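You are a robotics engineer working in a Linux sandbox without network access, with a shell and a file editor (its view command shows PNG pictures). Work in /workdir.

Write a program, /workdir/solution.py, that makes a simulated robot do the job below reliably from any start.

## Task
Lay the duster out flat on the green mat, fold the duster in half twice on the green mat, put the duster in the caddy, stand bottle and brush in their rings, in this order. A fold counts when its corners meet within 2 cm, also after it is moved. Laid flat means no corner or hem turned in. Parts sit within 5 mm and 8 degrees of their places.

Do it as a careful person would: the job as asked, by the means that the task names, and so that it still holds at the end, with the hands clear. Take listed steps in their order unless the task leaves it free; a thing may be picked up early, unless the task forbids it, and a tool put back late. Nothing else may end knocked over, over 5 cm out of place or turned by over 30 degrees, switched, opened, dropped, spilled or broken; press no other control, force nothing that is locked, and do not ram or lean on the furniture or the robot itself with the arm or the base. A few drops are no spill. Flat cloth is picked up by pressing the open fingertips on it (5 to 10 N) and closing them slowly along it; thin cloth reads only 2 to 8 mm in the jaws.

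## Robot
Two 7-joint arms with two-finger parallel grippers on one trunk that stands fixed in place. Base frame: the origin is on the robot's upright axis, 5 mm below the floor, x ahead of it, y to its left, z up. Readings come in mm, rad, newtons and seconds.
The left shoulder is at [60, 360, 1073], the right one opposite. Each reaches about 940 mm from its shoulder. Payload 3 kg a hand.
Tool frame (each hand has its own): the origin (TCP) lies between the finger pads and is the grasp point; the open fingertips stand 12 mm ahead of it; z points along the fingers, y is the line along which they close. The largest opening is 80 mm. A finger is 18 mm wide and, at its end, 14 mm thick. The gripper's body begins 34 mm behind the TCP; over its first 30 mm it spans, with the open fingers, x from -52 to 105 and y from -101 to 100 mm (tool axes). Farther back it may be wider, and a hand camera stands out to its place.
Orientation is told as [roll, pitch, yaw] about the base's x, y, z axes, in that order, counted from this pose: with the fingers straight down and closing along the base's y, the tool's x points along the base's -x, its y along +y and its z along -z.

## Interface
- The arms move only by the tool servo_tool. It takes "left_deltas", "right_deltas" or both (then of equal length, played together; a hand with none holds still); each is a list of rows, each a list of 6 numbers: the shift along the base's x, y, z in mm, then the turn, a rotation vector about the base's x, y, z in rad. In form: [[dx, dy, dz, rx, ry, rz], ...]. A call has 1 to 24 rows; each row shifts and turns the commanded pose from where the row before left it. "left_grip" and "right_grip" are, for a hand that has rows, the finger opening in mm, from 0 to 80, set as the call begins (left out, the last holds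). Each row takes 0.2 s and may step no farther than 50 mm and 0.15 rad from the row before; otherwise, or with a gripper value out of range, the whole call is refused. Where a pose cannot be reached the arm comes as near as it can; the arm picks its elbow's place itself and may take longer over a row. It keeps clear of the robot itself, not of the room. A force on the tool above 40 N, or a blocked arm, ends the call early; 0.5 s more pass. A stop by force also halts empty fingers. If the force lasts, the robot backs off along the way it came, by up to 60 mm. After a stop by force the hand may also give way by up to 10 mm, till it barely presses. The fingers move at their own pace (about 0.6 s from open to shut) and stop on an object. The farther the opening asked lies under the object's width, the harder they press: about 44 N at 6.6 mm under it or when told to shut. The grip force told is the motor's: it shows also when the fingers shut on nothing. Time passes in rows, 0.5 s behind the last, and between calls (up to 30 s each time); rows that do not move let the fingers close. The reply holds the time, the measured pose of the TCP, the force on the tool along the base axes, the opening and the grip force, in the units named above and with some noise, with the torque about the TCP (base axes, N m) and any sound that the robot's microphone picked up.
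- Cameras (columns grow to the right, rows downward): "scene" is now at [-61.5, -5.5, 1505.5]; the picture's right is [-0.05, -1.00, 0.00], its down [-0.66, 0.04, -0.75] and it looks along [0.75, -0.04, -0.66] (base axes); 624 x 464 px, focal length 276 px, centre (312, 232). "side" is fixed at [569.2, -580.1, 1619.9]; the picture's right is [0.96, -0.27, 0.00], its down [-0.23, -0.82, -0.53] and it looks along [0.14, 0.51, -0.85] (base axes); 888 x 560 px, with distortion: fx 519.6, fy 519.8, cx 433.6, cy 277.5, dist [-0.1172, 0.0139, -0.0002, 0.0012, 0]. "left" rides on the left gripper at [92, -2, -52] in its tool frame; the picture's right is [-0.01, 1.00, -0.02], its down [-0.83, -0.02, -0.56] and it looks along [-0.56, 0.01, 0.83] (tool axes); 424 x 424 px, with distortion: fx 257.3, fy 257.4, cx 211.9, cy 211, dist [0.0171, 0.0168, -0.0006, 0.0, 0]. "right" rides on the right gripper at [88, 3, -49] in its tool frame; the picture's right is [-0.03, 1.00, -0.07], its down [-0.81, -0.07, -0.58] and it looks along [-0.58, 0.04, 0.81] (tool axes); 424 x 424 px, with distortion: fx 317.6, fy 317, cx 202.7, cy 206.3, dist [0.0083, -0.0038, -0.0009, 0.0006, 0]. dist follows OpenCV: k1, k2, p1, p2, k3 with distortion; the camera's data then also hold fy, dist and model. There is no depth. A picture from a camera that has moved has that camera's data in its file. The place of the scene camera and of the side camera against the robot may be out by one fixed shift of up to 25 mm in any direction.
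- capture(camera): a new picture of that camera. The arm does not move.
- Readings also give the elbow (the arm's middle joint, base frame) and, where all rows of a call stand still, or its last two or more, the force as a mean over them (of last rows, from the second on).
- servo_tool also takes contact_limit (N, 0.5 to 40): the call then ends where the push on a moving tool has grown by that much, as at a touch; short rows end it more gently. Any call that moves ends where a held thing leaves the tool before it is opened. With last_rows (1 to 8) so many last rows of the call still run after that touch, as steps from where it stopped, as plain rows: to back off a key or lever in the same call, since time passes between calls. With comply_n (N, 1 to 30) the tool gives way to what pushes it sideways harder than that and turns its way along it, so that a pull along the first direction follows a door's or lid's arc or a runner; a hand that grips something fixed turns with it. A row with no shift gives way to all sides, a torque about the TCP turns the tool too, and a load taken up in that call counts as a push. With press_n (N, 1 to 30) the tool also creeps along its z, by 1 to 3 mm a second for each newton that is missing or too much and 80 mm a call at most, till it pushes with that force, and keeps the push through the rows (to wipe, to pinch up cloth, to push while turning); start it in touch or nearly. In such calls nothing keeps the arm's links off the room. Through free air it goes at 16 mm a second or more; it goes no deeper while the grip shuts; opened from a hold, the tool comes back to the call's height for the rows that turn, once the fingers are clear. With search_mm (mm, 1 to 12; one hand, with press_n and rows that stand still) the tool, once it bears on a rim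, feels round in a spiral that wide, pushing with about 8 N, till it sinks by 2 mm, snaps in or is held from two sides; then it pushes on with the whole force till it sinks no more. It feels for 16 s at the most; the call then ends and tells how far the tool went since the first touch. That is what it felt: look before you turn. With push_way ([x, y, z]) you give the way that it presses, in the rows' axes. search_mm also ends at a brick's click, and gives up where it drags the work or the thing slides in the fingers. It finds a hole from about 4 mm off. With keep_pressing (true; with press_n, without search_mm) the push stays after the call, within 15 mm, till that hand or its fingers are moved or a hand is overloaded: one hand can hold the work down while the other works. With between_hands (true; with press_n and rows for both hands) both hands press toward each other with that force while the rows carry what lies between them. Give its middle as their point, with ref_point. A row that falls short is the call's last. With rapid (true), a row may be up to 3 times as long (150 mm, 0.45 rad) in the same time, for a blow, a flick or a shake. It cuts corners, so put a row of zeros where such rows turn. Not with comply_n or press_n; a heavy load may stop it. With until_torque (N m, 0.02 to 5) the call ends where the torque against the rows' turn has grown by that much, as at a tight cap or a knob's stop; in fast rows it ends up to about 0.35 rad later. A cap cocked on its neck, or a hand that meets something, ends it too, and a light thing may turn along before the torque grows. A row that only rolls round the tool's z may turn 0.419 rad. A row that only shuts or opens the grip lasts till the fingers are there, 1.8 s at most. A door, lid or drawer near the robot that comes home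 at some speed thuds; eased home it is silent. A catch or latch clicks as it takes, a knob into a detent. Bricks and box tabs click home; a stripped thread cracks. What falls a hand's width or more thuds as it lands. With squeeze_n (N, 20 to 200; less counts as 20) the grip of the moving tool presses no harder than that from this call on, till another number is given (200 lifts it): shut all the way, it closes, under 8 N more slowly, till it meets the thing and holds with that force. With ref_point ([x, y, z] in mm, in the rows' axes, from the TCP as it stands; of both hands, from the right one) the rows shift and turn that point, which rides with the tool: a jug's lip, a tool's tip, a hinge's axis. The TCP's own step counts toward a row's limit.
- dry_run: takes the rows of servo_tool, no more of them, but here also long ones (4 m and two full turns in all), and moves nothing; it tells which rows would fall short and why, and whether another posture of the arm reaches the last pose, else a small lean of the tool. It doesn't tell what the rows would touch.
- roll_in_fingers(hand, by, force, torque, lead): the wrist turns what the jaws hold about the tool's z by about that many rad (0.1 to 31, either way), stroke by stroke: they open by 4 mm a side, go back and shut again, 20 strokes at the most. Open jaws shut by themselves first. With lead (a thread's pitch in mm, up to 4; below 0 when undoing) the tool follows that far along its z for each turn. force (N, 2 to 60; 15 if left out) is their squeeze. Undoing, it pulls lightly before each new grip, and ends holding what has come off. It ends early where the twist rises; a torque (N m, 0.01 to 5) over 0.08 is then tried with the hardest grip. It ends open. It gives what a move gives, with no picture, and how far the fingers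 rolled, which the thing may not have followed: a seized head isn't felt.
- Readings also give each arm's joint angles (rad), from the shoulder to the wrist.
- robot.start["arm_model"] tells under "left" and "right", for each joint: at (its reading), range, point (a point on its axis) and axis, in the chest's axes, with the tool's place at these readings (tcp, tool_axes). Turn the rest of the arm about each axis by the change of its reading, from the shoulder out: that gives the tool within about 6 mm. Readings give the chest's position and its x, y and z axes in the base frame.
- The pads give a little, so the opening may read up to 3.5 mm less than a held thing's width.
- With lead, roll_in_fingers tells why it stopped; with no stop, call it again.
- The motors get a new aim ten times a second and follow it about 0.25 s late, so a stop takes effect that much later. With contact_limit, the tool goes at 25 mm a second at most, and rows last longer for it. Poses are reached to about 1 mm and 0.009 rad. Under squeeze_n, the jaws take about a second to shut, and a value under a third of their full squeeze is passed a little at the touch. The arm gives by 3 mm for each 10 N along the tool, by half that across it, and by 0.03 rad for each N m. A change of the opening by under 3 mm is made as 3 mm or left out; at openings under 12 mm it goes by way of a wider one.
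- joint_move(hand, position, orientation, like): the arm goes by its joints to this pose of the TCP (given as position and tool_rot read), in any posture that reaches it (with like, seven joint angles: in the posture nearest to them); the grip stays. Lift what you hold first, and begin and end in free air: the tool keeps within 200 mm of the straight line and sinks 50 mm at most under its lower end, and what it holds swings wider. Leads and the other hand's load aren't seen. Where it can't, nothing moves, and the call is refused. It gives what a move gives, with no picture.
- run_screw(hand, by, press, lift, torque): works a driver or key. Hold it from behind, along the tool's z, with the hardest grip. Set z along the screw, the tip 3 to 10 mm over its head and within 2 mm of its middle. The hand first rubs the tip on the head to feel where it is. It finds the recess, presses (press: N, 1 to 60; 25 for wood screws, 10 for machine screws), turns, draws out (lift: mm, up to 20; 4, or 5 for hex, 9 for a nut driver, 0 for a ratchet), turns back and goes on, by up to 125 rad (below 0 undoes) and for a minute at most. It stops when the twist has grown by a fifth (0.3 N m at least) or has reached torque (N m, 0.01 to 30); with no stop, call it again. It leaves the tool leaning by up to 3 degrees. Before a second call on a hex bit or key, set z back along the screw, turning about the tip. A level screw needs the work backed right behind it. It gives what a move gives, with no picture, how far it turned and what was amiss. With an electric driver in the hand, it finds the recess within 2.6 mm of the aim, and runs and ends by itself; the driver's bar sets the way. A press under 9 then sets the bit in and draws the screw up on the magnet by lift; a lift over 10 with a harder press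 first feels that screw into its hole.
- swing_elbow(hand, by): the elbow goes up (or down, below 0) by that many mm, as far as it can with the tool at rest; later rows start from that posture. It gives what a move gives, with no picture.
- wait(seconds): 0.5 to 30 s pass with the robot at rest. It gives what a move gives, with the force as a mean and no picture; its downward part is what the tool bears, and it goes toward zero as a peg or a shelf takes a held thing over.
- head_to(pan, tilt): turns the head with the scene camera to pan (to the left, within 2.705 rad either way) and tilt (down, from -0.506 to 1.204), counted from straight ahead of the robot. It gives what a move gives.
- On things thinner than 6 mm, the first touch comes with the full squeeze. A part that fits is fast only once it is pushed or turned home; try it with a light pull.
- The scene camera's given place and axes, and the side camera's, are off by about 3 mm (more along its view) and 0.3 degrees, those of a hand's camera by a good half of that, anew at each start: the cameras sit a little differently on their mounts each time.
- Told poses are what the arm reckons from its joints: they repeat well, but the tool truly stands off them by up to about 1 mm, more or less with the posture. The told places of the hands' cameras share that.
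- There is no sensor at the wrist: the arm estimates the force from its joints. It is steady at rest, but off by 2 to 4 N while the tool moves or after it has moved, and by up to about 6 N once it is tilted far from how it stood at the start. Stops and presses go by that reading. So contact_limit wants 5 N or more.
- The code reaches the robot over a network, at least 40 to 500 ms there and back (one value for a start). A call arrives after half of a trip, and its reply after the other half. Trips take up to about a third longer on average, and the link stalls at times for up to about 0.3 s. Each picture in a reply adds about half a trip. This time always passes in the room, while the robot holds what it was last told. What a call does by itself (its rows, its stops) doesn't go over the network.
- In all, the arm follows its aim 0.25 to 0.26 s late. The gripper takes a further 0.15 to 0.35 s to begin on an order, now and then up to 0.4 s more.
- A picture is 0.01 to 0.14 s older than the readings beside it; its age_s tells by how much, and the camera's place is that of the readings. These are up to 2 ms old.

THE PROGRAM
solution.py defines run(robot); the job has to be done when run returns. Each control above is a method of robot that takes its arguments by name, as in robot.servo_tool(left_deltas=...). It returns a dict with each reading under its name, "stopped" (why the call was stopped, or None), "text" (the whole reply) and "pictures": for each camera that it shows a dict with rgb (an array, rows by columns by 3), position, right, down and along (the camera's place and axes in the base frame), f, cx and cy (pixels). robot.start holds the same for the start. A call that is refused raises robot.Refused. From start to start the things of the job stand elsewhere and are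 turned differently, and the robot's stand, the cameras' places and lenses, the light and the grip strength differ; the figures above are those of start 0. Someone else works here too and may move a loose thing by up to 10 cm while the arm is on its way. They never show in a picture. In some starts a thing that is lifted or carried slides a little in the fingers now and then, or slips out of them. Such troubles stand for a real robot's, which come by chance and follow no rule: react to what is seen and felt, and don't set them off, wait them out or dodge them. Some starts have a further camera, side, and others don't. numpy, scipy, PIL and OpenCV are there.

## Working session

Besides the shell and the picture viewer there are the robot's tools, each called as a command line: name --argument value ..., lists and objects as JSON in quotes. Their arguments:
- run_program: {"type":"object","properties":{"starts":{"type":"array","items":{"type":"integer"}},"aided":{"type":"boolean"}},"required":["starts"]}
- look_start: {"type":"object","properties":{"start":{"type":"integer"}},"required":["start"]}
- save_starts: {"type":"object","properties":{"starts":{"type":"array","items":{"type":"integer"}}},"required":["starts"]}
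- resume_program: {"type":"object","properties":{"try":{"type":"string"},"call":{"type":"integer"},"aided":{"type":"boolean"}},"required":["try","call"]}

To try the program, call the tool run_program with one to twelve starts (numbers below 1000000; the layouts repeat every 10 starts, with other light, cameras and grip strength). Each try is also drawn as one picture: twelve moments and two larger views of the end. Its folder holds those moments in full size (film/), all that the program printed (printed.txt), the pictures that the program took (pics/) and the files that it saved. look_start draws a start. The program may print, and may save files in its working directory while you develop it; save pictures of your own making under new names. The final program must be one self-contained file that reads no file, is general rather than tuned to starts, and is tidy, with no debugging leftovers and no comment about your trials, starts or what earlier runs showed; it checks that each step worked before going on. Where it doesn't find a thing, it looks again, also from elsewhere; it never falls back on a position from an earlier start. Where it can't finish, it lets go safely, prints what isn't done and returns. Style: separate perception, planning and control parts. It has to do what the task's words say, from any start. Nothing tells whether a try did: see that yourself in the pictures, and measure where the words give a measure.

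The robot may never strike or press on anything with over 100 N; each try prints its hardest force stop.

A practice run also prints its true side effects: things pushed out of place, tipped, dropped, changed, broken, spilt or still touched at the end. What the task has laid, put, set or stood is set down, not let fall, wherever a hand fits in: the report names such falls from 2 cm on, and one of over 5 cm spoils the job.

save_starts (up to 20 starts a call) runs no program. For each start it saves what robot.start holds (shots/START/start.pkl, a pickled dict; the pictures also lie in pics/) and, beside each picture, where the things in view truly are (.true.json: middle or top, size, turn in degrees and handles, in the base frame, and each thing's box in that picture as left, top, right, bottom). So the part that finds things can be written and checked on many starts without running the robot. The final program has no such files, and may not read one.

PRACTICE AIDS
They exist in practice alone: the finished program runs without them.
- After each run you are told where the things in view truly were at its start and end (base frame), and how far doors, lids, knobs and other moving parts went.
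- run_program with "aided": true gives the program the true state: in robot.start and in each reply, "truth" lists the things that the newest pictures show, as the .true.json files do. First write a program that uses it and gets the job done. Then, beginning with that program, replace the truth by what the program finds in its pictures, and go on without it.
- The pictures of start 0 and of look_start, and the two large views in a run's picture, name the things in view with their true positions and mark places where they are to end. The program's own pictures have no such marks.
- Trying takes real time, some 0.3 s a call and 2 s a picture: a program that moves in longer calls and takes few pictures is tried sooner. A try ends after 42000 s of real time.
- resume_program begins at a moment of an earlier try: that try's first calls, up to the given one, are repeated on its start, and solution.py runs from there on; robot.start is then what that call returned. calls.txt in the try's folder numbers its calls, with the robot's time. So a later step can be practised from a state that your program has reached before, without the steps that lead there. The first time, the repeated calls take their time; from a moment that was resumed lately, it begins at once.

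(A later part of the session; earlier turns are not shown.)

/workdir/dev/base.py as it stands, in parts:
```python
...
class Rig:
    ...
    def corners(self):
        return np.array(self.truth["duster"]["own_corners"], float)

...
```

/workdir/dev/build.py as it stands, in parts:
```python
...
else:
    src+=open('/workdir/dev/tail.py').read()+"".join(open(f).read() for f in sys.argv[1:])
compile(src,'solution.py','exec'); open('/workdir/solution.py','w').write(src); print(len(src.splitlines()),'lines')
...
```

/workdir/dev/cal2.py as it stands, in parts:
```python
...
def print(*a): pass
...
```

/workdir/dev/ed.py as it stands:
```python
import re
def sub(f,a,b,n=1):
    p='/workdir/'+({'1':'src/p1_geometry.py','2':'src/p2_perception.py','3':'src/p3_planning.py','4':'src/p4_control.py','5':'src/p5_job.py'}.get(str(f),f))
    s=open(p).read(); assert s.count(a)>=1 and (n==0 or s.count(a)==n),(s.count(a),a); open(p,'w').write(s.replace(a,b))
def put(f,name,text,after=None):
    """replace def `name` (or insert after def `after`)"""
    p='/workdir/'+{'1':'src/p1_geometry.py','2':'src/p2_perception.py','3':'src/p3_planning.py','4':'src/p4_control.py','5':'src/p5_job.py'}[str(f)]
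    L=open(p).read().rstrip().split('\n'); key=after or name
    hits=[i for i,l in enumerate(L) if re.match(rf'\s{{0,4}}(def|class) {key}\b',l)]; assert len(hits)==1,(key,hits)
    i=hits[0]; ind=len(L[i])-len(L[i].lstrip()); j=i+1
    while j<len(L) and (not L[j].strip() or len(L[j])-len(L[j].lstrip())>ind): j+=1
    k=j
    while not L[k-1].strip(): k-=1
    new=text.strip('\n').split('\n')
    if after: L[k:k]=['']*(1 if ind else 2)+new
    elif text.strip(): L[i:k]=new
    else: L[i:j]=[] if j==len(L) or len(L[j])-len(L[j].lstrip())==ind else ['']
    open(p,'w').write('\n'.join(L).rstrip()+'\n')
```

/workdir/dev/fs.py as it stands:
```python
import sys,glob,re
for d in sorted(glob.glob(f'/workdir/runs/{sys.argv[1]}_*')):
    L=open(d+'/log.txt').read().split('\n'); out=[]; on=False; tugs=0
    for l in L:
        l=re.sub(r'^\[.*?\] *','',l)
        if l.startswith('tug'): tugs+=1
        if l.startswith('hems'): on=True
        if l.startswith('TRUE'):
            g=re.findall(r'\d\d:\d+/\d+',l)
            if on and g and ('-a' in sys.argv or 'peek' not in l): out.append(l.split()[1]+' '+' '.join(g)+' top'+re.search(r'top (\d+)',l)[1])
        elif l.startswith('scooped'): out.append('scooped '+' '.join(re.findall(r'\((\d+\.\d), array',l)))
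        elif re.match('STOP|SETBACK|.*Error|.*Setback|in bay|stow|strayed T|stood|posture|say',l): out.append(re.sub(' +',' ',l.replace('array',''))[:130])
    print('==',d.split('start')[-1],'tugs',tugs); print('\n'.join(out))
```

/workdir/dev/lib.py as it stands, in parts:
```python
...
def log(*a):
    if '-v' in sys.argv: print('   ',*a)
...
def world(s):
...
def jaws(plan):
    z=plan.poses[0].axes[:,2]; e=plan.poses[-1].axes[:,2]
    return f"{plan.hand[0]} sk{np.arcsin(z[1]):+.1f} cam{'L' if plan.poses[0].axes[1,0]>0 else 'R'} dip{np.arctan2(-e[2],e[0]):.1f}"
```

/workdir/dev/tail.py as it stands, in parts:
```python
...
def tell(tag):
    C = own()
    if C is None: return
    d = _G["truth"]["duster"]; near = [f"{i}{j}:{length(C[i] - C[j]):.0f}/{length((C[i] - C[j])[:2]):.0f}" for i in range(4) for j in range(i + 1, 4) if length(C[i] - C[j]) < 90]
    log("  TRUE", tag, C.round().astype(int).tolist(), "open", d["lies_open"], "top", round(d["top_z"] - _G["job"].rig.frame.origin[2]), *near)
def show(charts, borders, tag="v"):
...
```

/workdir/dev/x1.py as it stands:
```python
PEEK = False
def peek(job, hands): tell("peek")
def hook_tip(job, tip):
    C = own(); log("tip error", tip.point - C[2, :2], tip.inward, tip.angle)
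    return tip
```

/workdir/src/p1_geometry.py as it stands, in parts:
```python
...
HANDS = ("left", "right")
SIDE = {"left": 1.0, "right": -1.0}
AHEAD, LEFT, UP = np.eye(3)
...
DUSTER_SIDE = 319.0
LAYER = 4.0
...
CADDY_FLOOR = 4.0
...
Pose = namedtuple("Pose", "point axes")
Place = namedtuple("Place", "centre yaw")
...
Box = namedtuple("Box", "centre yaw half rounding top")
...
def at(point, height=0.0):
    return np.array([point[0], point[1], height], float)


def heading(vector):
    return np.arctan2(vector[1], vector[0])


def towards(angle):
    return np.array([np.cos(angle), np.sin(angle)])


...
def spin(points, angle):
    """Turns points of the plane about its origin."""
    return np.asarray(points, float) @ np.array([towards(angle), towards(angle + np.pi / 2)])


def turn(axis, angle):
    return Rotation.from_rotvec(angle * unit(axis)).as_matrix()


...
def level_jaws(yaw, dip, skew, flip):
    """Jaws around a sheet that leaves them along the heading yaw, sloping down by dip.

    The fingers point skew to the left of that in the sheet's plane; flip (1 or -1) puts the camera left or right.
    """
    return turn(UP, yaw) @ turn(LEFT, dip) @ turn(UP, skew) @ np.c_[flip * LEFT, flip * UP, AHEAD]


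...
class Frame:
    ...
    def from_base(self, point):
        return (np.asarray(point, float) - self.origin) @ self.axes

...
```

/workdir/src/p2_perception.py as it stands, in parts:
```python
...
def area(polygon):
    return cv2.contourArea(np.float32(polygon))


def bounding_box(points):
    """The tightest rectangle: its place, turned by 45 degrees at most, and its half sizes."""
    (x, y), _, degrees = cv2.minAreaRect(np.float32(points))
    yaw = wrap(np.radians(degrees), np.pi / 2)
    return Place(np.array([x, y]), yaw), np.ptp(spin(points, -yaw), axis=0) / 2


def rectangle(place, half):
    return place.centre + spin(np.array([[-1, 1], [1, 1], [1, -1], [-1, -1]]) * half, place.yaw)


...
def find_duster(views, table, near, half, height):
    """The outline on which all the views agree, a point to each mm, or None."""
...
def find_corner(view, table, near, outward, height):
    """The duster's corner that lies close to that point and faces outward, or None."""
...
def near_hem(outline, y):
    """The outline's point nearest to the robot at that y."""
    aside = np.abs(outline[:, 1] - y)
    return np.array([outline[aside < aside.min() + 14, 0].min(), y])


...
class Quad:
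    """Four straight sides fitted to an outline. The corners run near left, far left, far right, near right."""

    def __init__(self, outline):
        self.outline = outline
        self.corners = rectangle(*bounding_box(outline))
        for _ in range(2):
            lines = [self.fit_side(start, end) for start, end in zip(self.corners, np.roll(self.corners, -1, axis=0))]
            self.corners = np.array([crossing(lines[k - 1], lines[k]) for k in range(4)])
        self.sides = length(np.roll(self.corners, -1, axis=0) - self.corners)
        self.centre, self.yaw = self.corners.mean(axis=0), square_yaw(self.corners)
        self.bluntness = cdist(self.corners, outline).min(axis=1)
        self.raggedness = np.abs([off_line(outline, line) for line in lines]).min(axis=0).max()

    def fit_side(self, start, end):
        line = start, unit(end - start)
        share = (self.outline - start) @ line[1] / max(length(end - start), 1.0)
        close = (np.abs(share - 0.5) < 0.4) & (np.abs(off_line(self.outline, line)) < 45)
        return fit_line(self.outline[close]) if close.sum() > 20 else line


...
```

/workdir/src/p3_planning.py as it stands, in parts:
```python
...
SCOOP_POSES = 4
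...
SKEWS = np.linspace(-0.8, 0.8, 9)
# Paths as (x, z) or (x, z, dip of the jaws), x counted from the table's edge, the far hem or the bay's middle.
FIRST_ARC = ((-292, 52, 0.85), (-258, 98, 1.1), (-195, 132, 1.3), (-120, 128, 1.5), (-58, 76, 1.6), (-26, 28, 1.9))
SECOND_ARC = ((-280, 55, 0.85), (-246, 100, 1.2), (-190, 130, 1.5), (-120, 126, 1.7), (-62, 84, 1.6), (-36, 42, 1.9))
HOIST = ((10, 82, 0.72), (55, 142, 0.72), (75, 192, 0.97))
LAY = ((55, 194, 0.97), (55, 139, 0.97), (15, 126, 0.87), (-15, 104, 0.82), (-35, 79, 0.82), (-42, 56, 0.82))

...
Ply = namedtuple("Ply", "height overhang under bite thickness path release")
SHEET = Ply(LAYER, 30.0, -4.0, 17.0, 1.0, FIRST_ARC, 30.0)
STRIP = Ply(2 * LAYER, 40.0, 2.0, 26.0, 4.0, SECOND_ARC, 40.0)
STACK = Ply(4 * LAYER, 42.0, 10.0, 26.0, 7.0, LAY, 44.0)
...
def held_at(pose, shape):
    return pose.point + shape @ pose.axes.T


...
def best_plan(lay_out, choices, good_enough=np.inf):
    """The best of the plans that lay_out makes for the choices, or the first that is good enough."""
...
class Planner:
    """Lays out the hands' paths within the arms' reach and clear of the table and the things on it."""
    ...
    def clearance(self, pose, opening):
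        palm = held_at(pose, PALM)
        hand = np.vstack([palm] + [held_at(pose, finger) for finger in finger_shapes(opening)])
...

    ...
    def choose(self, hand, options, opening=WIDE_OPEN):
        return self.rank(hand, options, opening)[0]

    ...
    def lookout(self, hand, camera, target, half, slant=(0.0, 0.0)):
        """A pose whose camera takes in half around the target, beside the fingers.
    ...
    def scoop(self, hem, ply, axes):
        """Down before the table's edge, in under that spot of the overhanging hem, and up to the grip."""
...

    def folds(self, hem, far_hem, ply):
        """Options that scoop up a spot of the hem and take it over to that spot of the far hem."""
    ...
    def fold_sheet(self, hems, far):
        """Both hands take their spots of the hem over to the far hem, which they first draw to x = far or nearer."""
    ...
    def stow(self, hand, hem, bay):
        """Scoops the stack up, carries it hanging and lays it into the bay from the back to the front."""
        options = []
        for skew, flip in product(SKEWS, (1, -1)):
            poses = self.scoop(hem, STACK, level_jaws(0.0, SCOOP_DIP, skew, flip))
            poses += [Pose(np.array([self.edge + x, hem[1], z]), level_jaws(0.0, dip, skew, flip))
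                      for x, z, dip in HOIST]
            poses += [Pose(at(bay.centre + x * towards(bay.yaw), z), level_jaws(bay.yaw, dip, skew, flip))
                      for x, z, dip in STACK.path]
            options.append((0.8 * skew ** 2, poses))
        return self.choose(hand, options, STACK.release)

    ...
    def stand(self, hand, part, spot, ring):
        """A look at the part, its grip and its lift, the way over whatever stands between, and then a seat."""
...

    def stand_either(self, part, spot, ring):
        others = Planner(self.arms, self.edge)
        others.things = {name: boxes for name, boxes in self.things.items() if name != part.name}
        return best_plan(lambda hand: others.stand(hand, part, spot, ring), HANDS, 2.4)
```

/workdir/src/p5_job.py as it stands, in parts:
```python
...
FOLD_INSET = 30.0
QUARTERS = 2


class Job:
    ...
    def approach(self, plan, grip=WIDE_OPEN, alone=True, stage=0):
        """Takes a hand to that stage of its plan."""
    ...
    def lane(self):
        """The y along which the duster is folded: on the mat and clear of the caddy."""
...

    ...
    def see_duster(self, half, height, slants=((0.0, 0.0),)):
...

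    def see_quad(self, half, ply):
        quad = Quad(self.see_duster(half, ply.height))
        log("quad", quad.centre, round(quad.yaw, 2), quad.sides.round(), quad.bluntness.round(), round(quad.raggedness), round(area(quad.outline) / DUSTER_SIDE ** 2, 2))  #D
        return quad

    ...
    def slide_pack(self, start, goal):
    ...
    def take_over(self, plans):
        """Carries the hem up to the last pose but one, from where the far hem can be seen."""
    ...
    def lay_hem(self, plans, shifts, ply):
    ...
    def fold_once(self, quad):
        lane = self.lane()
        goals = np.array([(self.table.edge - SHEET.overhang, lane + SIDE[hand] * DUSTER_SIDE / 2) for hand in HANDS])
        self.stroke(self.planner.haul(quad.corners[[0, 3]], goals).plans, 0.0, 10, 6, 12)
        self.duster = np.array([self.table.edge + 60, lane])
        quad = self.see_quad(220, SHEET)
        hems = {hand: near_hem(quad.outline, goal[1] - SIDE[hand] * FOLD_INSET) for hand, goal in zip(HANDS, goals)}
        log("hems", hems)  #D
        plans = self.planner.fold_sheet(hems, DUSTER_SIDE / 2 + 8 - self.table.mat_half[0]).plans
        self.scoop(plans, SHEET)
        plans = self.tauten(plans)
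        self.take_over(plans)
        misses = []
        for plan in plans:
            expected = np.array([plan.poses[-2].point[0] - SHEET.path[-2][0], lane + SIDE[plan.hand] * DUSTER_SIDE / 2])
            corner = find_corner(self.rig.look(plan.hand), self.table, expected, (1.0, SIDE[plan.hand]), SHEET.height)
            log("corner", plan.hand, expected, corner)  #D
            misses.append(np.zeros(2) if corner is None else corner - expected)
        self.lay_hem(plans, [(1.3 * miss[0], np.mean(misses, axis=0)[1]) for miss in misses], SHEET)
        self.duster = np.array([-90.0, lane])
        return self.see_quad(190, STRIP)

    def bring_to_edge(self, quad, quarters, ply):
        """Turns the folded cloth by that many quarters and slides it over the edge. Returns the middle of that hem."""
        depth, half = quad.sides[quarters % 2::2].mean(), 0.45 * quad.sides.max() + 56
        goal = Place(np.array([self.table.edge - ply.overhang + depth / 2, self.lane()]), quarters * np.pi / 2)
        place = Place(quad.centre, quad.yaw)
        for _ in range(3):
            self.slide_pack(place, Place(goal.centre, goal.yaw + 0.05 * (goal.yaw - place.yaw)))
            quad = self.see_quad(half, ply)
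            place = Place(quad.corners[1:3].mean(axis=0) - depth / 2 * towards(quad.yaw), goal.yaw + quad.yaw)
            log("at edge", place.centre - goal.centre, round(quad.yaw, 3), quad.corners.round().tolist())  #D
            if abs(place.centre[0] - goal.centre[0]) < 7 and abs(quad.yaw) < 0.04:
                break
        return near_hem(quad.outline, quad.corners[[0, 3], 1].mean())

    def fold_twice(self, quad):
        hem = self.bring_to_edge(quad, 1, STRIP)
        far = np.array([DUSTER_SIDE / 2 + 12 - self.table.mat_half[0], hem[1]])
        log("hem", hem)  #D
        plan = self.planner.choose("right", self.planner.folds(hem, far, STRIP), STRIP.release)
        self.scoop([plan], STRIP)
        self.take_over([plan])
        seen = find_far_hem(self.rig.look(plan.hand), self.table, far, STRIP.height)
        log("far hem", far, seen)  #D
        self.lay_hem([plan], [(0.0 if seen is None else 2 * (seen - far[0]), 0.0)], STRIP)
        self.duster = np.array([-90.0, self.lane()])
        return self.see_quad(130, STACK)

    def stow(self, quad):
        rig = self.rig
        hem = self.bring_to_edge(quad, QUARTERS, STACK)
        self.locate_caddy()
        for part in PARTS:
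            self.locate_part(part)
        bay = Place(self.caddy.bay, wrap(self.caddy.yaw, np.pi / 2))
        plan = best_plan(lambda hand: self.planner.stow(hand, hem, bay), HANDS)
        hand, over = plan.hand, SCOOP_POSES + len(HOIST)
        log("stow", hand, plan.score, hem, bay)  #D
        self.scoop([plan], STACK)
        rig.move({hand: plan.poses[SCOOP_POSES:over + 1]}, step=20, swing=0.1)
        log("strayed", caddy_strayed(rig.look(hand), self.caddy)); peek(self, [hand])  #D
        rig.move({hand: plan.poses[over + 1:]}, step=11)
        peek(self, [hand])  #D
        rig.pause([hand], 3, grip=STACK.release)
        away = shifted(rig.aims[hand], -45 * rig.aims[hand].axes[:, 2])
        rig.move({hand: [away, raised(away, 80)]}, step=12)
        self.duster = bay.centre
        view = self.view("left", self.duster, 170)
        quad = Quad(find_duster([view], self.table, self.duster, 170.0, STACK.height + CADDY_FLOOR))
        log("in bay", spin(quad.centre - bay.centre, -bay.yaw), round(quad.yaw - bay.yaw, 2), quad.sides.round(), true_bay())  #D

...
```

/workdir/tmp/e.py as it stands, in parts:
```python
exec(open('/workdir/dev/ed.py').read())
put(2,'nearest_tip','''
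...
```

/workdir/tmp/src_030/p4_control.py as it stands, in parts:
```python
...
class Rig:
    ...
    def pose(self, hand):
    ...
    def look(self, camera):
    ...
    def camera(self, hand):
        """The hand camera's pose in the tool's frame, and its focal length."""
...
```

```bash
cd /workdir && python - <<'E'
exec(open('dev/ed.py').read())
sub(3,"(-120, 128, 1.5), (-58, 76, 1.6), (-26, 28, 1.9))","(-130, 118, 1.5), (-64, 58, 1.55), (-28, 28, 1.9))")
sub(3,"(-120, 126, 1.7), (-62, 84, 1.6), (-36, 42, 1.9))","(-130, 122, 1.6), (-78, 80, 1.7), (-34, 42, 1.9))")
sub(3,"SHEET = Ply(LAYER, 30.0,","SHEET = Ply(LAYER, 26.0,")
sub(3,"HOIST = ((10, 82, 0.72), (55, 142, 0.72), (75, 192, 0.97))","HOIST = ((15, 90, 0.72), (65, 165, 0.8), (110, 215, 0.97), (110, 255, 0.97))")
sub(3,"LAY = ((55, 194, 0.97), (55, 139, 0.97), (15, 126, 0.87), (-15, 104, 0.82), (-35, 79, 0.82), (-42, 56, 0.82))",
      "LAY = ((72, 255, 0.97), (72, 200, 0.97), (30, 182, 0.9), (-12, 152, 0.9), (-48, 112, 0.9), (-72, 60, 0.9))")
sub(3,'''        for skew, flip in product(SKEWS, (1, -1)):
            poses = self.scoop(hem, STACK''','''        for skew, flip, yaw in product(SKEWS, (1, -1), (bay.yaw - np.pi / 4, bay.yaw + np.pi / 4)):
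            poses = self.scoop(hem, STACK''')
sub(3,"x * towards(bay.yaw), z), level_jaws(bay.yaw, dip","x * towards(yaw), z), level_jaws(yaw, dip")
sub(3,"Scoops the stack up, carries it hanging and lays it into the bay from the back to the front.","Scoops the stack up by its loose corners, carries it hanging and lays it along a diagonal of the bay.")
put(3,'x','''
    def watch(self, hand, camera, target, busy):
        """A lookout from the hand's own side that keeps clear of the other hand's plan."""
        aware = self.with_things(hands=[Box(pose.point[:2], 0.0, 110.0, 25.0, 450.0) for pose in busy.poses])
        return best_plan(lambda slant: aware.lookout(hand, camera, at(target), 200, (0.0, SIDE[hand] * slant)),
                         (0.8, 1.1, 1.5), 1.0)

    def with_things(self, **changes):
        planner = Planner(self.arms, self.edge)
        planner.things = {**self.things, **changes}
        return planner
''',after='lookout')
put(3,'stand_either','''
    def stand_either(self, part, spot, ring):
        return best_plan(lambda hand: self.with_things(**{part.name: []}).stand(hand, part, spot, ring), HANDS, 2.4)
''')
put(5,'bring_to_edge','''
    def bring_to_edge(self, quad, angle, ply):
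        """Turns the folded cloth to that angle and slides it over the edge. Returns it as it then lies."""
        reach = np.abs(towards(angle)) @ (quad.sides[:2] + quad.sides[2:]) / 4
        goal = Place(np.array([self.table.edge - ply.overhang + reach, self.lane()]), angle)
        for _ in range(3):
            self.slide_pack(quad, Place(goal.centre, angle + 0.05 * (angle - quad.yaw)))
            quad = self.see_quad(reach + 45, ply, angle)
            log("at edge", quad.centre - goal.centre, round(quad.yaw - angle, 3), quad.corners.round().tolist())  #D
            if abs(quad.centre[0] - goal.centre[0]) < 6 and abs(quad.yaw - angle) < 0.04:
                break
        return quad
''')
put(5,'see_quad','''
    def see_quad(self, half, ply, yaw=0.0):
        quad = Quad(self.see_duster(half, ply.height), yaw)
        log("quad", quad.centre, round(quad.yaw, 2), quad.sides.round(), quad.bluntness.round(), round(quad.raggedness), round(area(quad.outline) / DUSTER_SIDE ** 2, 2))  #D
        return quad
''')
sub(2,'''    """Four straight sides fitted to an outline. The corners run near left, far left, far right, near right."""

    def __init__(self, outline):
        self.outline = outline
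        self.corners = rectangle(*bounding_box(outline))''','''    """Four straight sides fitted to an outline that is turned by about yaw.

    Before that turn, the corners run near left, far left, far right, near right.
    """

    def __init__(self, outline, yaw=0.0):
        self.outline = outline
        self.corners = spin(rectangle(*bounding_box(spin(outline, -yaw))), yaw)''')
put(5,'fold_twice','''
    def fold_twice(self, quad):
        quad = self.bring_to_edge(quad, np.pi / 2, STRIP)
        hem = near_hem(quad.outline, quad.corners[:2, 1].mean())
        far = np.array([DUSTER_SIDE / 2 + 12 - self.table.mat_half[0], hem[1]])
        log("hem", hem)  #D
        plan = self.planner.choose("right", self.planner.folds(hem, far, STRIP), STRIP.release)
        expected = np.array([far[0], quad.corners[1, 1]])
        watch = self.planner.watch("left", self.rig.camera("left"), expected, plan)
        self.scoop([plan], STRIP)
        self.take_over([plan])
        self.approach(watch, alone=False)
        corner = find_corner(self.rig.look("left"), self.table, expected, (1.0, 1.0), STRIP.height)
        log("far corner", expected, corner)  #D
        self.lay_hem([plan], [np.zeros(2) if corner is None else (corner - expected) * (1.7, 1.0)], STRIP)
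        self.duster = np.array([-90.0, self.lane()])
        return self.see_quad(130, STACK)
''')
sub(5,"        hem = self.bring_to_edge(quad, QUARTERS, STACK)\n","        quad = self.bring_to_edge(quad, 0.75 * np.pi, STACK)\n        hem = near_hem(quad.outline, quad.centre[1])\n")
sub(5,"\nQUARTERS = 2","")
sub(5,"        self.lay_hem(plans, [(1.3 * miss[0], np.mean(misses, axis=0)[1]) for miss in misses], SHEET)",
"""        tails = [DUSTER_SIDE - 34 - (far[0] - plan.poses[SCOOP_POSES - 1].point[0])
                 for plan, far in zip(plans, quad.corners[[2, 1]])]
        log("tails", np.round(tails), np.round(misses).tolist())  #D
        aside = np.mean(misses, axis=0)[1] - 3
        self.lay_hem(plans, [(1.4 * miss[0] - 0.7 * tail, aside) for miss, tail in zip(misses, tails)], SHEET)""")
sub(5,"quad = Quad(find_duster([view], self.table, self.duster, 170.0, STACK.height + CADDY_FLOOR))","quad = Quad(find_duster([view], self.table, self.duster, 170.0, STACK.height + CADDY_FLOOR), bay.yaw)")
put(2,'find_far_hem','')
E
python - <<'E'
exec(open('/workdir/dev/lib.py').read())
print(spin(rectangle(Place(np.zeros(2),0),np.array([80,160])),np.pi/2))
for s in range(10):
    P,C,parts,F=world(s); out=[]
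    for h in HANDS:
        try:
            p=P.stow(h,np.array([-250.,-35]),Place(C.bay,C.yaw)); out.append(f"{jaws(p)} {p.score:.2f} yaw{heading(p.poses[-1].axes[:,2]):+.1f} room{min(P.clearance(q,44) for q in p.poses[4:]):.0f}")
        except Setback: out.append('none')
    p=P.choose("right",P.folds(np.array([-245.,-35]),np.array([-8.5,-35]),STRIP),40)
    cam=(Pose(np.array([92.,-2,-52]),np.array([[-.01,1,-.02],[-.83,-.02,-.56],[-.56,.01,.83]]).T),257.)
    w=P.watch('left',cam,np.array([-8,43.]),p); out.append(f"{jaws(p)} watch {w.score:.2f} eye {held_at(w.poses[0],cam[0].point).round()}")
    f=P.fold_sheet({'left':np.array([-233.,94]),'right':np.array([-233.,-165])},-12.5); out.append(f"{f.score:.1f} {[jaws(p) for p in f.plans]} {[p.poses[-1].point[[0,2]].round().tolist() for p in f.plans]}")
    print(s,' | '.join(out))
E
```

```text
[[-160.  -80.]
 [-160.   80.]
 [ 160.   80.]
 [ 160.  -80.]]
0 l sk+0.0 camL dip1.1 1.13 yaw+0.8 room9 | r sk+0.0 camR dip1.1 0.64 yaw-0.8 room9 | r sk-0.4 camR dip1.9 watch 1.35 eye [ -8. 226. 229.] | 2.7 ['r sk+0.4 camL dip1.9', 'l sk+0.0 camL dip1.5'] [[-40.0, 28.0], [-40.0, 28.0]]
1 l sk+0.0 camL dip1.2 1.13 yaw+1.1 room9 | none | r sk-0.2 camR dip1.7 watch 1.41 eye [ -8. 226. 229.] | 2.8 ['r sk-0.2 camR dip1.9', 'l sk+0.0 camL dip1.9'] [[-40.0, 28.0], [-40.0, 28.0]]
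2 l sk+0.0 camL dip1.1 1.13 yaw+0.8 room9 | none | r sk-0.2 camR dip1.9 watch 1.35 eye [ -8. 226. 229.] | 2.7 ['r sk-0.2 camR dip1.9', 'l sk+0.0 camL dip1.5'] [[-40.0, 28.0], [-40.0, 28.0]]
3 none | r sk-0.2 camR dip1.0 0.44 yaw-0.7 room6 | r sk-0.2 camR dip1.9 watch 1.23 eye [-28. 237. 220.] | 0.8 ['r sk+0.0 camL dip1.9', 'l sk-0.2 camL dip1.3'] [[-66.0, 28.0], [-74.0, 46.0]]
4 l sk+0.0 camL dip1.3 1.13 yaw+1.2 room9 | r sk+0.0 camR dip0.9 0.75 yaw-0.4 room9 | r sk-0.2 camR dip1.9 watch 1.35 eye [ -8. 226. 229.] | 2.6 ['r sk-0.2 camR dip1.9', 'l sk+0.0 camL dip1.5'] [[-40.0, 28.0], [-40.0, 28.0]]
5 l sk+0.0 camL dip1.1 1.13 yaw+1.0 room9 | r sk-0.6 camR dip0.7 0.37 yaw+0.1 room2 | r sk-0.4 camR dip1.9 watch 1.35 eye [ -8. 226. 229.] | 2.6 ['r sk+0.4 camL dip1.9', 'l sk+0.0 camL dip1.3'] [[-40.0, 28.0], [-40.0, 28.0]]
6 l sk+0.0 camL dip1.1 1.13 yaw+0.8 room9 | none | r sk-0.2 camR dip1.9 watch 1.35 eye [ -8. 226. 229.] | 2.6 ['r sk-0.2 camR dip1.9', 'l sk+0.0 camL dip1.5'] [[-40.0, 28.0], [-40.0, 28.0]]
7 l sk+0.0 camL dip1.1 1.13 yaw+0.8 room9 | r sk+0.0 camR dip1.0 0.66 yaw-0.7 room9 | r sk-0.4 camR dip1.9 watch 1.38 eye [ -8. 226. 229.] | 2.7 ['r sk+0.4 camL dip1.9', 'l sk+0.0 camL dip1.7'] [[-40.0, 28.0], [-40.0, 28.0]]
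8 l sk+0.0 camL dip1.1 1.13 yaw+0.8 room9 | none | r sk-0.2 camR dip1.9 watch 1.38 eye [ -8. 226. 229.] | 2.8 ['r sk-0.2 camR dip1.9', 'l sk+0.0 camL dip1.9'] [[-40.0, 28.0], [-40.0, 28.0]]
9 l sk+0.0 camL dip1.0 1.13 yaw+0.7 room9 | r sk-0.4 camR dip0.8 0.74 yaw+0.1 room4 | r sk-0.2 camR dip1.9 watch 1.35 eye [ -8. 226. 229.] | 2.5 ['r sk-0.2 camR dip1.9', 'l sk+0.0 camL dip1.3'] [[-40.0, 28.0], [-40.0, 28.0]]
```

```bash
cd /workdir && python - <<'E'
exec(open('dev/ed.py').read())
sub('dev/tail.py','''    log("  TRUE", tag,''','''    if len(near) == 6:
        a = heading(C.mean(0) - _G["job"].rig.frame.from_base(d["centre"])) - np.pi / 4; D = (C - C[1]) @ turn(UP, a)
        near.append("STK " + "".join(str(D[i].round().astype(int).tolist()) for i in (0, 3, 2)).replace(" ", "") + f" {cdist(C, C).max():.0f}/{cdist(C[:, :2], C[:, :2]).max():.0f}")
    log("  TRUE", tag,''')
sub('dev/fs.py',"out.append(l.split()[1]+' '+' '.join(g)","out.append(l.split()[1]+' '+(l.split('STK ')[1] if 'STK' in l else ' '.join(g))")
sub('dev/fs.py',"print('==',d.split('start')[-1],'tugs',tugs); print('\\n'.join(out))","print('==',d.split('start')[-1],'tugs',tugs,' | '.join(out))")
sub('dev/fs.py',"in bay|stow|","in bay|")
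E
cat > dev/f1.py <<'E'
import sys,glob,re,numpy as np
def nums(s): return [float(x) for x in re.findall(r'-?\d+\.?\d*',s)]
T=lambda l: np.array(eval(re.search(r'(\[\[.*?\]\])',l)[1])); R=[]
for r in sys.argv[1:]:
  for d in sorted(glob.glob(f'/workdir/runs/{r}_*')):
    L=[re.sub(r'^\[.*?\] *','',l) for l in open(d+'/log.txt')]
    try:
        i=[k for k,l in enumerate(L) if l.startswith('hems')][0]; j=[k for k,l in enumerate(L) if l.startswith('release')][0]
        rel=nums(L[j].split(']] ')[1]); Cr,Cf=[T(l) for l in L[j:] if l.startswith('TRUE')][:2]; t=nums(L[j-1])
        seen=[nums(l)[2:] or [np.nan]*2 for l in L[i:j] if l.startswith('corner')][-2:]
    except Exception as e: print(d,e); continue
    o=[]
    for k,(n,f) in enumerate(((0,1),(3,2))):
        o.append(f"tail {t[k]:+.0f} miss {t[2+2*k]:+.0f} l {Cr[n,2]-rel[3+4*k]:.0f} seen-b {seen[k][0]-Cf[f,0]:+.0f},{seen[k][1]-Cf[f,1]:+.0f} t-x {Cf[n,0]-rel[1+4*k]:.0f} gap {(Cf[n]-Cf[f]).tolist()}".replace(', ',','))
        R.append([t[k],t[2+2*k],Cr[n,2]-rel[3+4*k],Cf[n,0]-rel[1+4*k],*(Cf[n]-Cf[f])])
    print(d.split('start')[-1],' | '.join(o))
R=np.array(R); A=np.c_[R[:,:2],np.ones(len(R))]
for name,y in (('l',R[:,2]),('t-x',R[:,3]),('gap',R[:,4])):
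    c=np.linalg.lstsq(A,y,rcond=None)[0]; print(name,c.round(2),'sd',y.std().round(1),'->',(y-A@c).std().round(1))
E
python dev/build.py dev/x1.py
```

```text
1427 lines
```

run_program --starts '[50,51,52,53,54,45,56,57,48,59]' --aided true

```text
start 50: the program ran to its end; ended at 330 s after 157 calls; force stops 1, the hardest at 49 N; side effects: none; picture: runs/035_start50/film.png
truly, at the start (base frame, mm): duster middle [757.0, -393.0, 763.0], its own corners [[747.0, -414.0, 747.0], [868.0, -434.0, 748.0], [732.0, -291.0, 749.0], [609.0, -460.0, 749.0]], 36% lying open; green mat top [772.0, -140.0, 745.0], turned -85.0 degrees; caddy top [666.0, 158.0, 749.0], turned -84.0 degrees; caddy middle [706.0, 162.0, 765.0], turned -84.0 degrees; shelf cleaner bottle middle [794.0, 369.0, 816.0], turned -98.0 degrees; round shelf brush middle [667.0, 312.0, 793.0], turned -75.0 degrees
truly, at the end (base frame, mm): duster middle [652.0, 155.0, 762.0], its own corners [[573.0, 93.0, 763.0], [577.0, 75.0, 752.0], [599.0, 70.0, 762.0], [585.0, 76.0, 765.0]], 27% lying open; green mat top [772.0, -140.0, 745.0], turned -85.0 degrees; caddy top [666.0, 158.0, 749.0], turned -84.0 degrees; caddy middle [706.0, 162.0, 765.0], turned -84.0 degrees; shelf cleaner bottle middle [794.0, 369.0, 816.0], turned -98.0 degrees; round shelf brush middle [667.0, 312.0, 793.0], turned -75.0 degrees
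truly, parts that move: ceiling light switch turns from -7 (shut) to 7 (open) degrees: 7 at the start, 7 to 7 on the way, 7 at the end

start 51: the program ran to its end; ended at 374 s after 169 calls; force stops 0; side effects: none; picture: runs/035_start51/film.png
truly, at the start (base frame, mm): duster middle [824.0, -272.0, 763.0], its own corners [[815.0, -294.0, 745.0], [937.0, -311.0, 745.0], [765.0, -173.0, 747.0], [689.0, -323.0, 748.0]], 32% lying open; green mat top [754.0, 8.0, 742.0], turned -80.0 degrees; caddy top [721.0, 304.0, 746.0], turned -60.0 degrees; caddy middle [756.0, 324.0, 762.0], turned -60.0 degrees; shelf cleaner bottle middle [732.0, 487.0, 813.0], turned -61.0 degrees; round shelf brush middle [619.0, 444.0, 790.0], turned -88.0 degrees
truly, at the end (base frame, mm): duster middle [716.0, 291.0, 760.0], its own corners [[691.0, 190.0, 761.0], [692.0, 177.0, 749.0], [698.0, 188.0, 764.0], [674.0, 202.0, 767.0]], 26% lying open; green mat top [754.0, 8.0, 742.0], turned -80.0 degrees; caddy top [721.0, 304.0, 746.0], turned -60.0 degrees; caddy middle [756.0, 324.0, 762.0], turned -60.0 degrees; shelf cleaner bottle middle [732.0, 487.0, 813.0], turned -61.0 degrees; round shelf brush middle [619.0, 444.0, 790.0], turned -88.0 degrees

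start 52: the program ran to its end; ended at 380 s after 160 calls; force stops 0; side effects: none; picture: runs/035_start52/film.png
truly, at the start (base frame, mm): duster middle [795.0, -375.0, 764.0], its own corners [[777.0, -392.0, 747.0], [872.0, -480.0, 748.0], [825.0, -268.0, 749.0], [646.0, -339.0, 750.0]], 34% lying open; green mat top [766.0, -156.0, 745.0], turned -94.0 degrees; caddy top [714.0, 166.0, 749.0], turned -95.0 degrees; caddy middle [754.0, 163.0, 765.0], turned -95.0 degrees; shelf cleaner bottle middle [860.0, 313.0, 816.0], turned -81.0 degrees; round shelf brush middle [728.0, 339.0, 793.0], turned -88.0 degrees
truly, at the end (base frame, mm): duster middle [701.0, 160.0, 763.0], its own corners [[623.0, 116.0, 768.0], [617.0, 96.0, 752.0], [637.0, 84.0, 762.0], [625.0, 90.0, 763.0]], 25% lying open; green mat top [766.0, -156.0, 745.0], turned -94.0 degrees; caddy top [714.0, 166.0, 749.0], turned -95.0 degrees; caddy middle [754.0, 163.0, 765.0], turned -95.0 degrees; shelf cleaner bottle middle [860.0, 313.0, 816.0], turned -81.0 degrees; round shelf brush middle [728.0, 339.0, 793.0], turned -88.0 degrees; shelf light switch middle [598.0, -751.0, 1148.0], turned to 7.0 degrees (shut -7.0, open 7.0); ceiling light switch middle [625.0, -753.0, 1148.0], turned to 7.0 degrees (shut -7.0, open 7.0)
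truly, parts that move: shelf light switch turns from -7 (shut) to 7 (open) degrees: 7 at the start, 7 to 7 on the way, 7 at the end; ceiling light switch turns from -7 (shut) to 7 (open) degrees: 7 at the start, 7 to 7 on the way, 7 at the end

start 53: the program ran to its end; ended at 333 s after 161 calls; force stops 0; side effects: none; picture: runs/035_start53/film.png
truly, at the start (base frame, mm): duster middle [597.0, -685.0, 766.0], its own corners [[579.0, -695.0, 751.0], [664.0, -781.0, 749.0], [639.0, -544.0, 752.0], [443.0, -654.0, 751.0]], 34% lying open; green mat top [666.0, -400.0, 747.0], turned -98.0 degrees; caddy top [678.0, -126.0, 751.0], turned -76.0 degrees; caddy middle [716.0, -116.0, 767.0], turned -76.0 degrees; shelf cleaner bottle middle [786.0, 93.0, 818.0], turned -71.0 degrees; round shelf brush middle [681.0, 102.0, 795.0], turned -79.0 degrees
truly, at the end (base frame, mm): duster middle [653.0, -117.0, 765.0], its own corners [[577.0, -49.0, 778.0], [559.0, -59.0, 754.0], [574.0, -78.0, 786.0], [561.0, -74.0, 786.0]], 26% lying open; green mat top [666.0, -400.0, 747.0], turned -98.0 degrees; caddy top [678.0, -126.0, 751.0], turned -76.0 degrees; caddy middle [716.0, -116.0, 767.0], turned -76.0 degrees; shelf cleaner bottle middle [786.0, 93.0, 818.0], turned -71.0 degrees; round shelf brush middle [681.0, 102.0, 795.0], turned -79.0 degrees
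truly, parts that move: ceiling light switch turns from -7 (shut) to 7 (open) degrees: 7 at the start, 7 to 7 on the way, 7 at the end; shelf light switch turns from -7 (shut) to 7 (open) degrees: 7 at the start, 7 to 7 on the way, 7 at the end

start 54: the program ran to its end; ended at 359 s after 170 calls; force stops 0; side effects: none; picture: runs/035_start54/film.png
truly, at the start (base frame, mm): duster middle [687.0, -403.0, 756.0], its own corners [[671.0, -418.0, 742.0], [751.0, -511.0, 742.0], [724.0, -240.0, 744.0], [542.0, -360.0, 743.0]], 42% lying open; green mat top [748.0, -194.0, 739.0], turned -96.0 degrees; caddy top [718.0, 86.0, 743.0], turned -72.0 degrees; caddy middle [756.0, 99.0, 759.0], turned -72.0 degrees; shelf cleaner bottle middle [854.0, 301.0, 810.0], turned -112.0 degrees; round shelf brush middle [746.0, 310.0, 787.0], turned -135.0 degrees
truly, at the end (base frame, mm): duster middle [712.0, 72.0, 757.0], its own corners [[659.0, -5.0, 752.0], [656.0, -23.0, 746.0], [678.0, -18.0, 759.0], [659.0, -19.0, 759.0]], 25% lying open; green mat top [748.0, -194.0, 739.0], turned -96.0 degrees; caddy top [718.0, 86.0, 743.0], turned -72.0 degrees; caddy middle [756.0, 99.0, 759.0], turned -72.0 degrees; shelf cleaner bottle middle [854.0, 301.0, 810.0], turned -112.0 degrees; round shelf brush middle [746.0, 310.0, 787.0], turned -135.0 degrees
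truly, parts that move: shelf light switch turns from -7 (shut) to 7 (open) degrees: 7 at the start, 7 to 7 on the way, 7 at the end

start 45: the program ran to its end; ended at 417 s after 177 calls; force stops 0; side effects: none; picture: runs/035_start45/film.png
truly, at the start (base frame, mm): duster middle [831.0, -393.0, 756.0], its own corners [[811.0, -406.0, 739.0], [896.0, -488.0, 739.0], [844.0, -273.0, 741.0], [685.0, -360.0, 741.0]], 33% lying open; green mat top [770.0, -208.0, 736.0], turned -89.0 degrees; caddy top [757.0, 81.0, 740.0], turned -79.0 degrees; caddy middle [796.0, 88.0, 756.0], turned -79.0 degrees; shelf cleaner bottle middle [813.0, 277.0, 807.0], turned -110.0 degrees; round shelf brush middle [689.0, 265.0, 784.0], turned -75.0 degrees
truly, at the end (base frame, mm): duster middle [747.0, 67.0, 754.0], its own corners [[677.0, -4.0, 755.0], [686.0, -20.0, 743.0], [697.0, -21.0, 761.0], [685.0, -19.0, 761.0]], 26% lying open; green mat top [770.0, -208.0, 736.0], turned -89.0 degrees; caddy top [757.0, 81.0, 740.0], turned -79.0 degrees; caddy middle [796.0, 88.0, 756.0], turned -79.0 degrees; shelf cleaner bottle middle [813.0, 277.0, 807.0], turned -110.0 degrees; round shelf brush middle [689.0, 265.0, 784.0], turned -75.0 degrees
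truly, parts that move: ceiling light switch turns from -7 (shut) to 7 (open) degrees: 7 at the start, 7 to 7 on the way, 7 at the end; shelf light switch turns from -7 (shut) to 7 (open) degrees: 7 at the start, 7 to 7 on the way, 7 at the end

start 56: the program ran to its end; ended at 418 s after 183 calls; force stops 0; side effects: none; picture: runs/035_start56/film.png
truly, at the start (base frame, mm): duster middle [766.0, -407.0, 751.0], its own corners [[746.0, -419.0, 734.0], [843.0, -494.0, 734.0], [769.0, -278.0, 735.0], [605.0, -402.0, 736.0]], 34% lying open; green mat top [775.0, -153.0, 731.0], turned -90.0 degrees; caddy top [710.0, 172.0, 735.0], turned -90.0 degrees; caddy middle [750.0, 172.0, 751.0], turned -90.0 degrees; shelf cleaner bottle middle [845.0, 347.0, 802.0], turned -115.0 degrees; round shelf brush middle [703.0, 339.0, 779.0], turned -67.0 degrees
truly, at the end (base frame, mm): duster middle [696.0, 164.0, 749.0], its own corners [[611.0, 105.0, 745.0], [611.0, 96.0, 738.0], [633.0, 92.0, 754.0], [619.0, 98.0, 753.0]], 24% lying open; green mat top [775.0, -153.0, 731.0], turned -90.0 degrees; caddy top [710.0, 172.0, 735.0], turned -90.0 degrees; caddy middle [750.0, 172.0, 751.0], turned -90.0 degrees; shelf cleaner bottle middle [845.0, 347.0, 802.0], turned -115.0 degrees; round shelf brush middle [703.0, 339.0, 779.0], turned -67.0 degrees

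start 57: the program ran to its end; ended at 361 s after 165 calls; force stops 0; side effects: none; picture: runs/035_start57/film.png
truly, at the start (base frame, mm): duster middle [817.0, -388.0, 759.0], its own corners [[807.0, -412.0, 742.0], [927.0, -447.0, 742.0], [790.0, -278.0, 744.0], [664.0, -430.0, 744.0]], 35% lying open; green mat top [762.0, -110.0, 740.0], turned -84.0 degrees; caddy top [655.0, 175.0, 743.0], turned -81.0 degrees; caddy middle [694.0, 181.0, 759.0], turned -81.0 degrees; shelf cleaner bottle middle [783.0, 353.0, 810.0], turned -99.0 degrees; round shelf brush middle [634.0, 378.0, 787.0], turned -112.0 degrees
truly, at the end (base frame, mm): duster middle [646.0, 169.0, 758.0], its own corners [[587.0, 87.0, 752.0], [575.0, 90.0, 746.0], [603.0, 82.0, 760.0], [578.0, 93.0, 760.0]], 24% lying open; green mat top [762.0, -110.0, 740.0], turned -84.0 degrees; caddy top [655.0, 175.0, 743.0], turned -81.0 degrees; caddy middle [694.0, 181.0, 759.0], turned -81.0 degrees; shelf cleaner bottle middle [783.0, 353.0, 810.0], turned -99.0 degrees; round shelf brush middle [634.0, 378.0, 787.0], turned -112.0 degrees

start 48: the program ran to its end; ended at 374 s after 172 calls; force stops 0; side effects: none; picture: runs/035_start48/film.png
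truly, at the start (base frame, mm): duster middle [813.0, -329.0, 762.0], its own corners [[803.0, -354.0, 745.0], [920.0, -368.0, 745.0], [783.0, -219.0, 746.0], [662.0, -387.0, 747.0]], 35% lying open; green mat top [752.0, -72.0, 742.0], turned -85.0 degrees; caddy top [723.0, 235.0, 746.0], turned -83.0 degrees; caddy middle [763.0, 240.0, 762.0], turned -83.0 degrees; shelf cleaner bottle middle [771.0, 434.0, 813.0], turned -61.0 degrees; round shelf brush middle [642.0, 387.0, 790.0], turned -78.0 degrees
truly, at the end (base frame, mm): duster middle [711.0, 228.0, 760.0], its own corners [[649.0, 151.0, 755.0], [641.0, 144.0, 749.0], [663.0, 140.0, 760.0], [642.0, 154.0, 763.0]], 25% lying open; green mat top [752.0, -72.0, 742.0], turned -85.0 degrees; caddy top [723.0, 235.0, 746.0], turned -83.0 degrees; caddy middle [763.0, 240.0, 762.0], turned -83.0 degrees; shelf cleaner bottle middle [771.0, 434.0, 813.0], turned -61.0 degrees; round shelf brush middle [642.0, 387.0, 790.0], turned -78.0 degrees

start 59: the program ran to its end; ended at 379 s after 182 calls; force stops 0; side effects: none; picture: runs/035_start59/film.png
truly, at the start (base frame, mm): duster middle [689.0, -484.0, 767.0], its own corners [[679.0, -503.0, 752.0], [801.0, -534.0, 752.0], [644.0, -389.0, 752.0], [541.0, -527.0, 754.0]], 34% lying open; green mat top [719.0, -251.0, 749.0], turned -100.0 degrees; caddy top [740.0, 66.0, 753.0], turned -107.0 degrees; caddy middle [778.0, 54.0, 769.0], turned -107.0 degrees; shelf cleaner bottle middle [866.0, 223.0, 820.0], turned -104.0 degrees; round shelf brush middle [769.0, 231.0, 797.0], turned -86.0 degrees
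truly, at the end (base frame, mm): duster middle [733.0, 62.0, 768.0], its own corners [[657.0, 25.0, 762.0], [652.0, 2.0, 756.0], [648.0, 0.0, 767.0], [644.0, 4.0, 762.0]], 24% lying open; green mat top [719.0, -251.0, 749.0], turned -100.0 degrees; caddy top [740.0, 66.0, 753.0], turned -107.0 degrees; caddy middle [778.0, 54.0, 769.0], turned -107.0 degrees; shelf cleaner bottle middle [866.0, 223.0, 820.0], turned -104.0 degrees; round shelf brush middle [769.0, 231.0, 797.0], turned -86.0 degrees; shelf light switch middle [492.0, -826.0, 1152.0], turned to 7.0 degrees (shut -7.0, open 7.0)
truly, parts that move: shelf light switch turns from -7 (shut) to 7 (open) degrees: 7 at the start, 7 to 7 on the way, 7 at the end; ceiling light switch turns from -7 (shut) to 7 (open) degrees: 7 at the start, 7 to 7 on the way, 7 at the end
```

```bash
cd /workdir && python dev/f1.py 035; python dev/fs.py 035 | sed -E 's/\| v[0-9]+ 01:[^|]*//g; s/scooped //g'; grep -B4 -A2 STOP runs/035_start50/log.txt | cut -c1-200
```

```text
45 tail +3 miss -3 l 10 seen-b -2,-9 t-x 20 gap [-14,-9,17] | tail -4 miss -11 l 17 seen-b +17,-5 t-x 23 gap [11,-11,9]
48 tail +5 miss -3 l 17 seen-b +3,-1 t-x 28 gap [-1,3,9] | tail -4 miss +3 l 6 seen-b -7,-1 t-x 21 gap [-10,3,7]
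50 tail +1 miss +2 l 6 seen-b -7,-9 t-x 19 gap [-15,-9,19] | tail -3 miss -6 l 15 seen-b -2,-3 t-x 27 gap [-3,-8,9]
51 tail -22 miss -5 l 11 seen-b -2,+1 t-x 18 gap [1,6,20] | tail +58 miss -8 l 15 seen-b +1,-1 t-x 53 gap [-17,0,3]
52 tail +7 miss +4 l -2 seen-b +2,-5 t-x 8 gap [-20,-6,17] | tail -5 miss -5 l 14 seen-b -1,-2 t-x 29 gap [3,-9,9]
53 tail +3 miss -17 l 12 seen-b +3,-4 t-x 23 gap [-10,-5,25] | tail -1 miss -14 l 23 seen-b +0,-1 t-x 55 gap [15,-16,8]
54 tail +32 miss -6 l 14 seen-b +7,+2 t-x 32 gap [-15,1,15] | tail -13 miss -2 l 16 seen-b -2,-6 t-x 26 gap [5,-3,10]
56 tail +0 miss +1 l 14 seen-b -0,-1 t-x 24 gap [-5,-2,13] | tail -4 miss -3 l 15 seen-b -1,+1 t-x 30 gap [1,-3,9]
57 tail -3 miss +0 l 12 seen-b +2,-2 t-x 25 gap [2,0,7] | tail +7 miss +3 l 8 seen-b +0,-0 t-x 23 gap [-7,4,7]
59 tail +30 miss -9 l 14 seen-b +5,+0 t-x 28 gap [-20,-2,11] | tail -13 miss -5 l 14 seen-b +6,+2 t-x 25 gap [10,-13,11]
l [-0.03 -0.63  9.84] sd 5.1 -> 3.8
t-x [ 0.24 -0.85 22.28] sd 10.3 -> 7.8
gap [-0.41 -0.74 -6.02] sd 10.3 -> 6.8
== 45 tugs 7 2.9 2.9 | 5.8 | v17 [9,-14,12][2,-2,16][-9,0,21] 25/23 top49 | v18 [8,-11,18][2,2,22][-9,6,25] 27/24 top46 | v19 [9,-11,21][3,3,25][-8,6,28] 30/24 top47 | 9.4 | v20 [6,-17,12][1,-1,18][-11,3,18] 27/26 top51 | in bay [-12.3 -14.4] -0.04 [157. 163. 154. 160.] [-12.5 -11.8]
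== 48 tugs 7 2.9 2.9 | 5.3 | v17 [-3,-1,6][9,-8,13][-7,4,13] 20/20 top40 | v18 [-2,1,11][7,-5,19][-11,9,17] 23/23 top39 | 9.6 | v19 [-9,-6,6][-2,-10,14][-21,7,11] 25/25 top42 | in bay [-13.2 -8.4] -0.0 [153. 160. 156. 159.] [-12.8 -5.5]
== 50 tugs 6 STOP servo_tool stopped in row 5 (right hand): the force on the tool passed its limit at 49 N (the readings are from after the sto | 2.6 2.9 | 4.9 | v15 [6,-15,10][-1,0,13][-15,2,14] 27/27 top48 | v16 [7,-14,15][0,4,18][-15,7,18] 31/30 top45 | v17 [6,-13,17][-2,4,19][-16,8,19] 30/30 top45 | 8.7 | v18 [3,-18,11][-8,-1,13][-22,6,10] 35/35 top50 | in bay [-15.2 -7.8] -0.03 [158. 169. 152. 160.] [-14.2 -1.5]
== 51 tugs 6 2.7 2.7 | 5.1 | v15 [-4,2,11][10,-18,18][-7,3,16] 27/26 top44 | v16 [-4,5,17][8,-13,23][-9,9,21] 27/27 top41 | v17 [-3,5,19][7,-12,25][-8,9,22] 29/26 top40 | 9.3 | v18 [-6,-12,12][3,-31,18][-11,-7,15] 36/31 top43 | in bay [-11.4 -8. ] -0.05 [153. 169. 160. 169.] [-10.8 -8.8]
== 52 tugs 6 3.1 2.7 | 6.1 | v15 [6,-19,7][2,3,9][-7,9,9] 32/32 top45 | v16 [6,-17,17][0,8,15][-10,16,16] 36/36 top44 | v17 [7,-17,17][1,9,16][-9,16,16] 36/36 top44 | 8.5 | v18 [-4,-20,16][-8,5,11][-21,10,10] 35/35 top51 | in bay [-14.1 -9.7] 0.04 [162. 162. 154. 156.] [-12.4 -7.1]
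== 53 tugs 6 2.9 3.1 | 5.3 | v15 [6,-9,17][-14,14,13][-16,1,18] 31/31 top50 | v16 [10,-6,29][-12,20,20][-16,9,26] 35/33 top48 | v17 [9,-5,29][-13,20,20][-17,9,27] 34/33 top48 | 9.7 | v18 [5,-20,24][-15,2,32][-22,-10,32] 40/30 top55 | in bay [-21.2 14.8] 0.03 [152. 158. 155. 162.] [-22.1 14.8]
== 54 tugs 6 3.0 3.2 | 7.0 | v16 [2,-15,6][6,-4,14][-7,-3,16] 18/15 top42 | v17 [3,-11,15][7,0,21][-8,5,24] 26/18 top41 | v18 [3,-10,16][8,1,22][-6,5,25] 26/18 top42 | 9.8 | v19 [-8,-16,6][-4,-3,13][-23,1,13] 26/23 top45 | in bay [-11.2 -15.5] -0.03 [162. 161. 149. 149.] [-10. -11.5]
== 56 tugs 8 2.7 3.1 | 5.1 | v17 [3,-5,8][1,-4,15][-8,0,18] 20/12 top45 | v18 [6,-1,15][3,3,23][-8,7,27] 29/17 top43 | v19 [6,-1,15][2,2,23][-8,7,26] 28/16 top43 | 10.1 | v20 [1,-9,7][-8,-3,15][-22,2,16] 27/26 top43 | in bay [-14.3 -10.1] -0.05 [161. 160. 149. 159.] [-14. -8.]
== 57 tugs 6 3.1 3.1 | 5.5 | v16 [-2,2,6][7,-8,14][-9,1,15] 18/18 top37 | v17 [-1,5,10][7,-3,19][-12,8,24] 28/21 top36 | 9.9 | v18 [-11,5,6][-3,-3,14][-27,12,14] 32/29 top44 | in bay [-11.9 -7.1] 0.01 [163. 166. 156. 157.] [-9.8 -4.5]
== 59 tugs 9 3.0 3.0 | 6.3 | v18 [7,-20,5][11,-1,7][11,2,12] 23/22 top36 | v19 [8,-17,14][12,3,13][10,7,17] 25/24 top36 | v20 [7,-17,14][11,3,13][10,7,18] 25/24 top37 | 9.0 | v21 [0,-24,6][8,0,6][4,3,11] 27/27 top43 | in bay [-11. -10.9] 0.04 [170. 171. 139. 147.] [-5.5 -5.9]
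[  30/ 39.2]   TRUE v2 [[-49, -269, 2], [70, -298, 3], [-54, -145, 4], [-190, -303, 4]] open 0.36 top 59
[  30/ 39.2] tip error [0.7 4.9] [ 0.3 -1. ] 2.55
[  30/ 39.2] no plan left -11.49
[  30/ 39.2] tug right [ -49. -152.] [ 73. 127.] 0.5
[  54/ 55.7]   STOP servo_tool stopped in row 5 (right hand): the force on the tool passed its limit at 49 N (the readings are from after the stop); the commanded pose is now the me
[  60/ 63.2]   TRUE v3 [[-44, -316, 3], [201, -183, 3], [78, 102, 8], [-183, -58, 5]] open 0.91 top 26
[  60/ 63.2] quad [  10.2 -111. ] 0.5 [326. 312. 290. 304.] [11.  3.  1.  9.] 12 0.93
```

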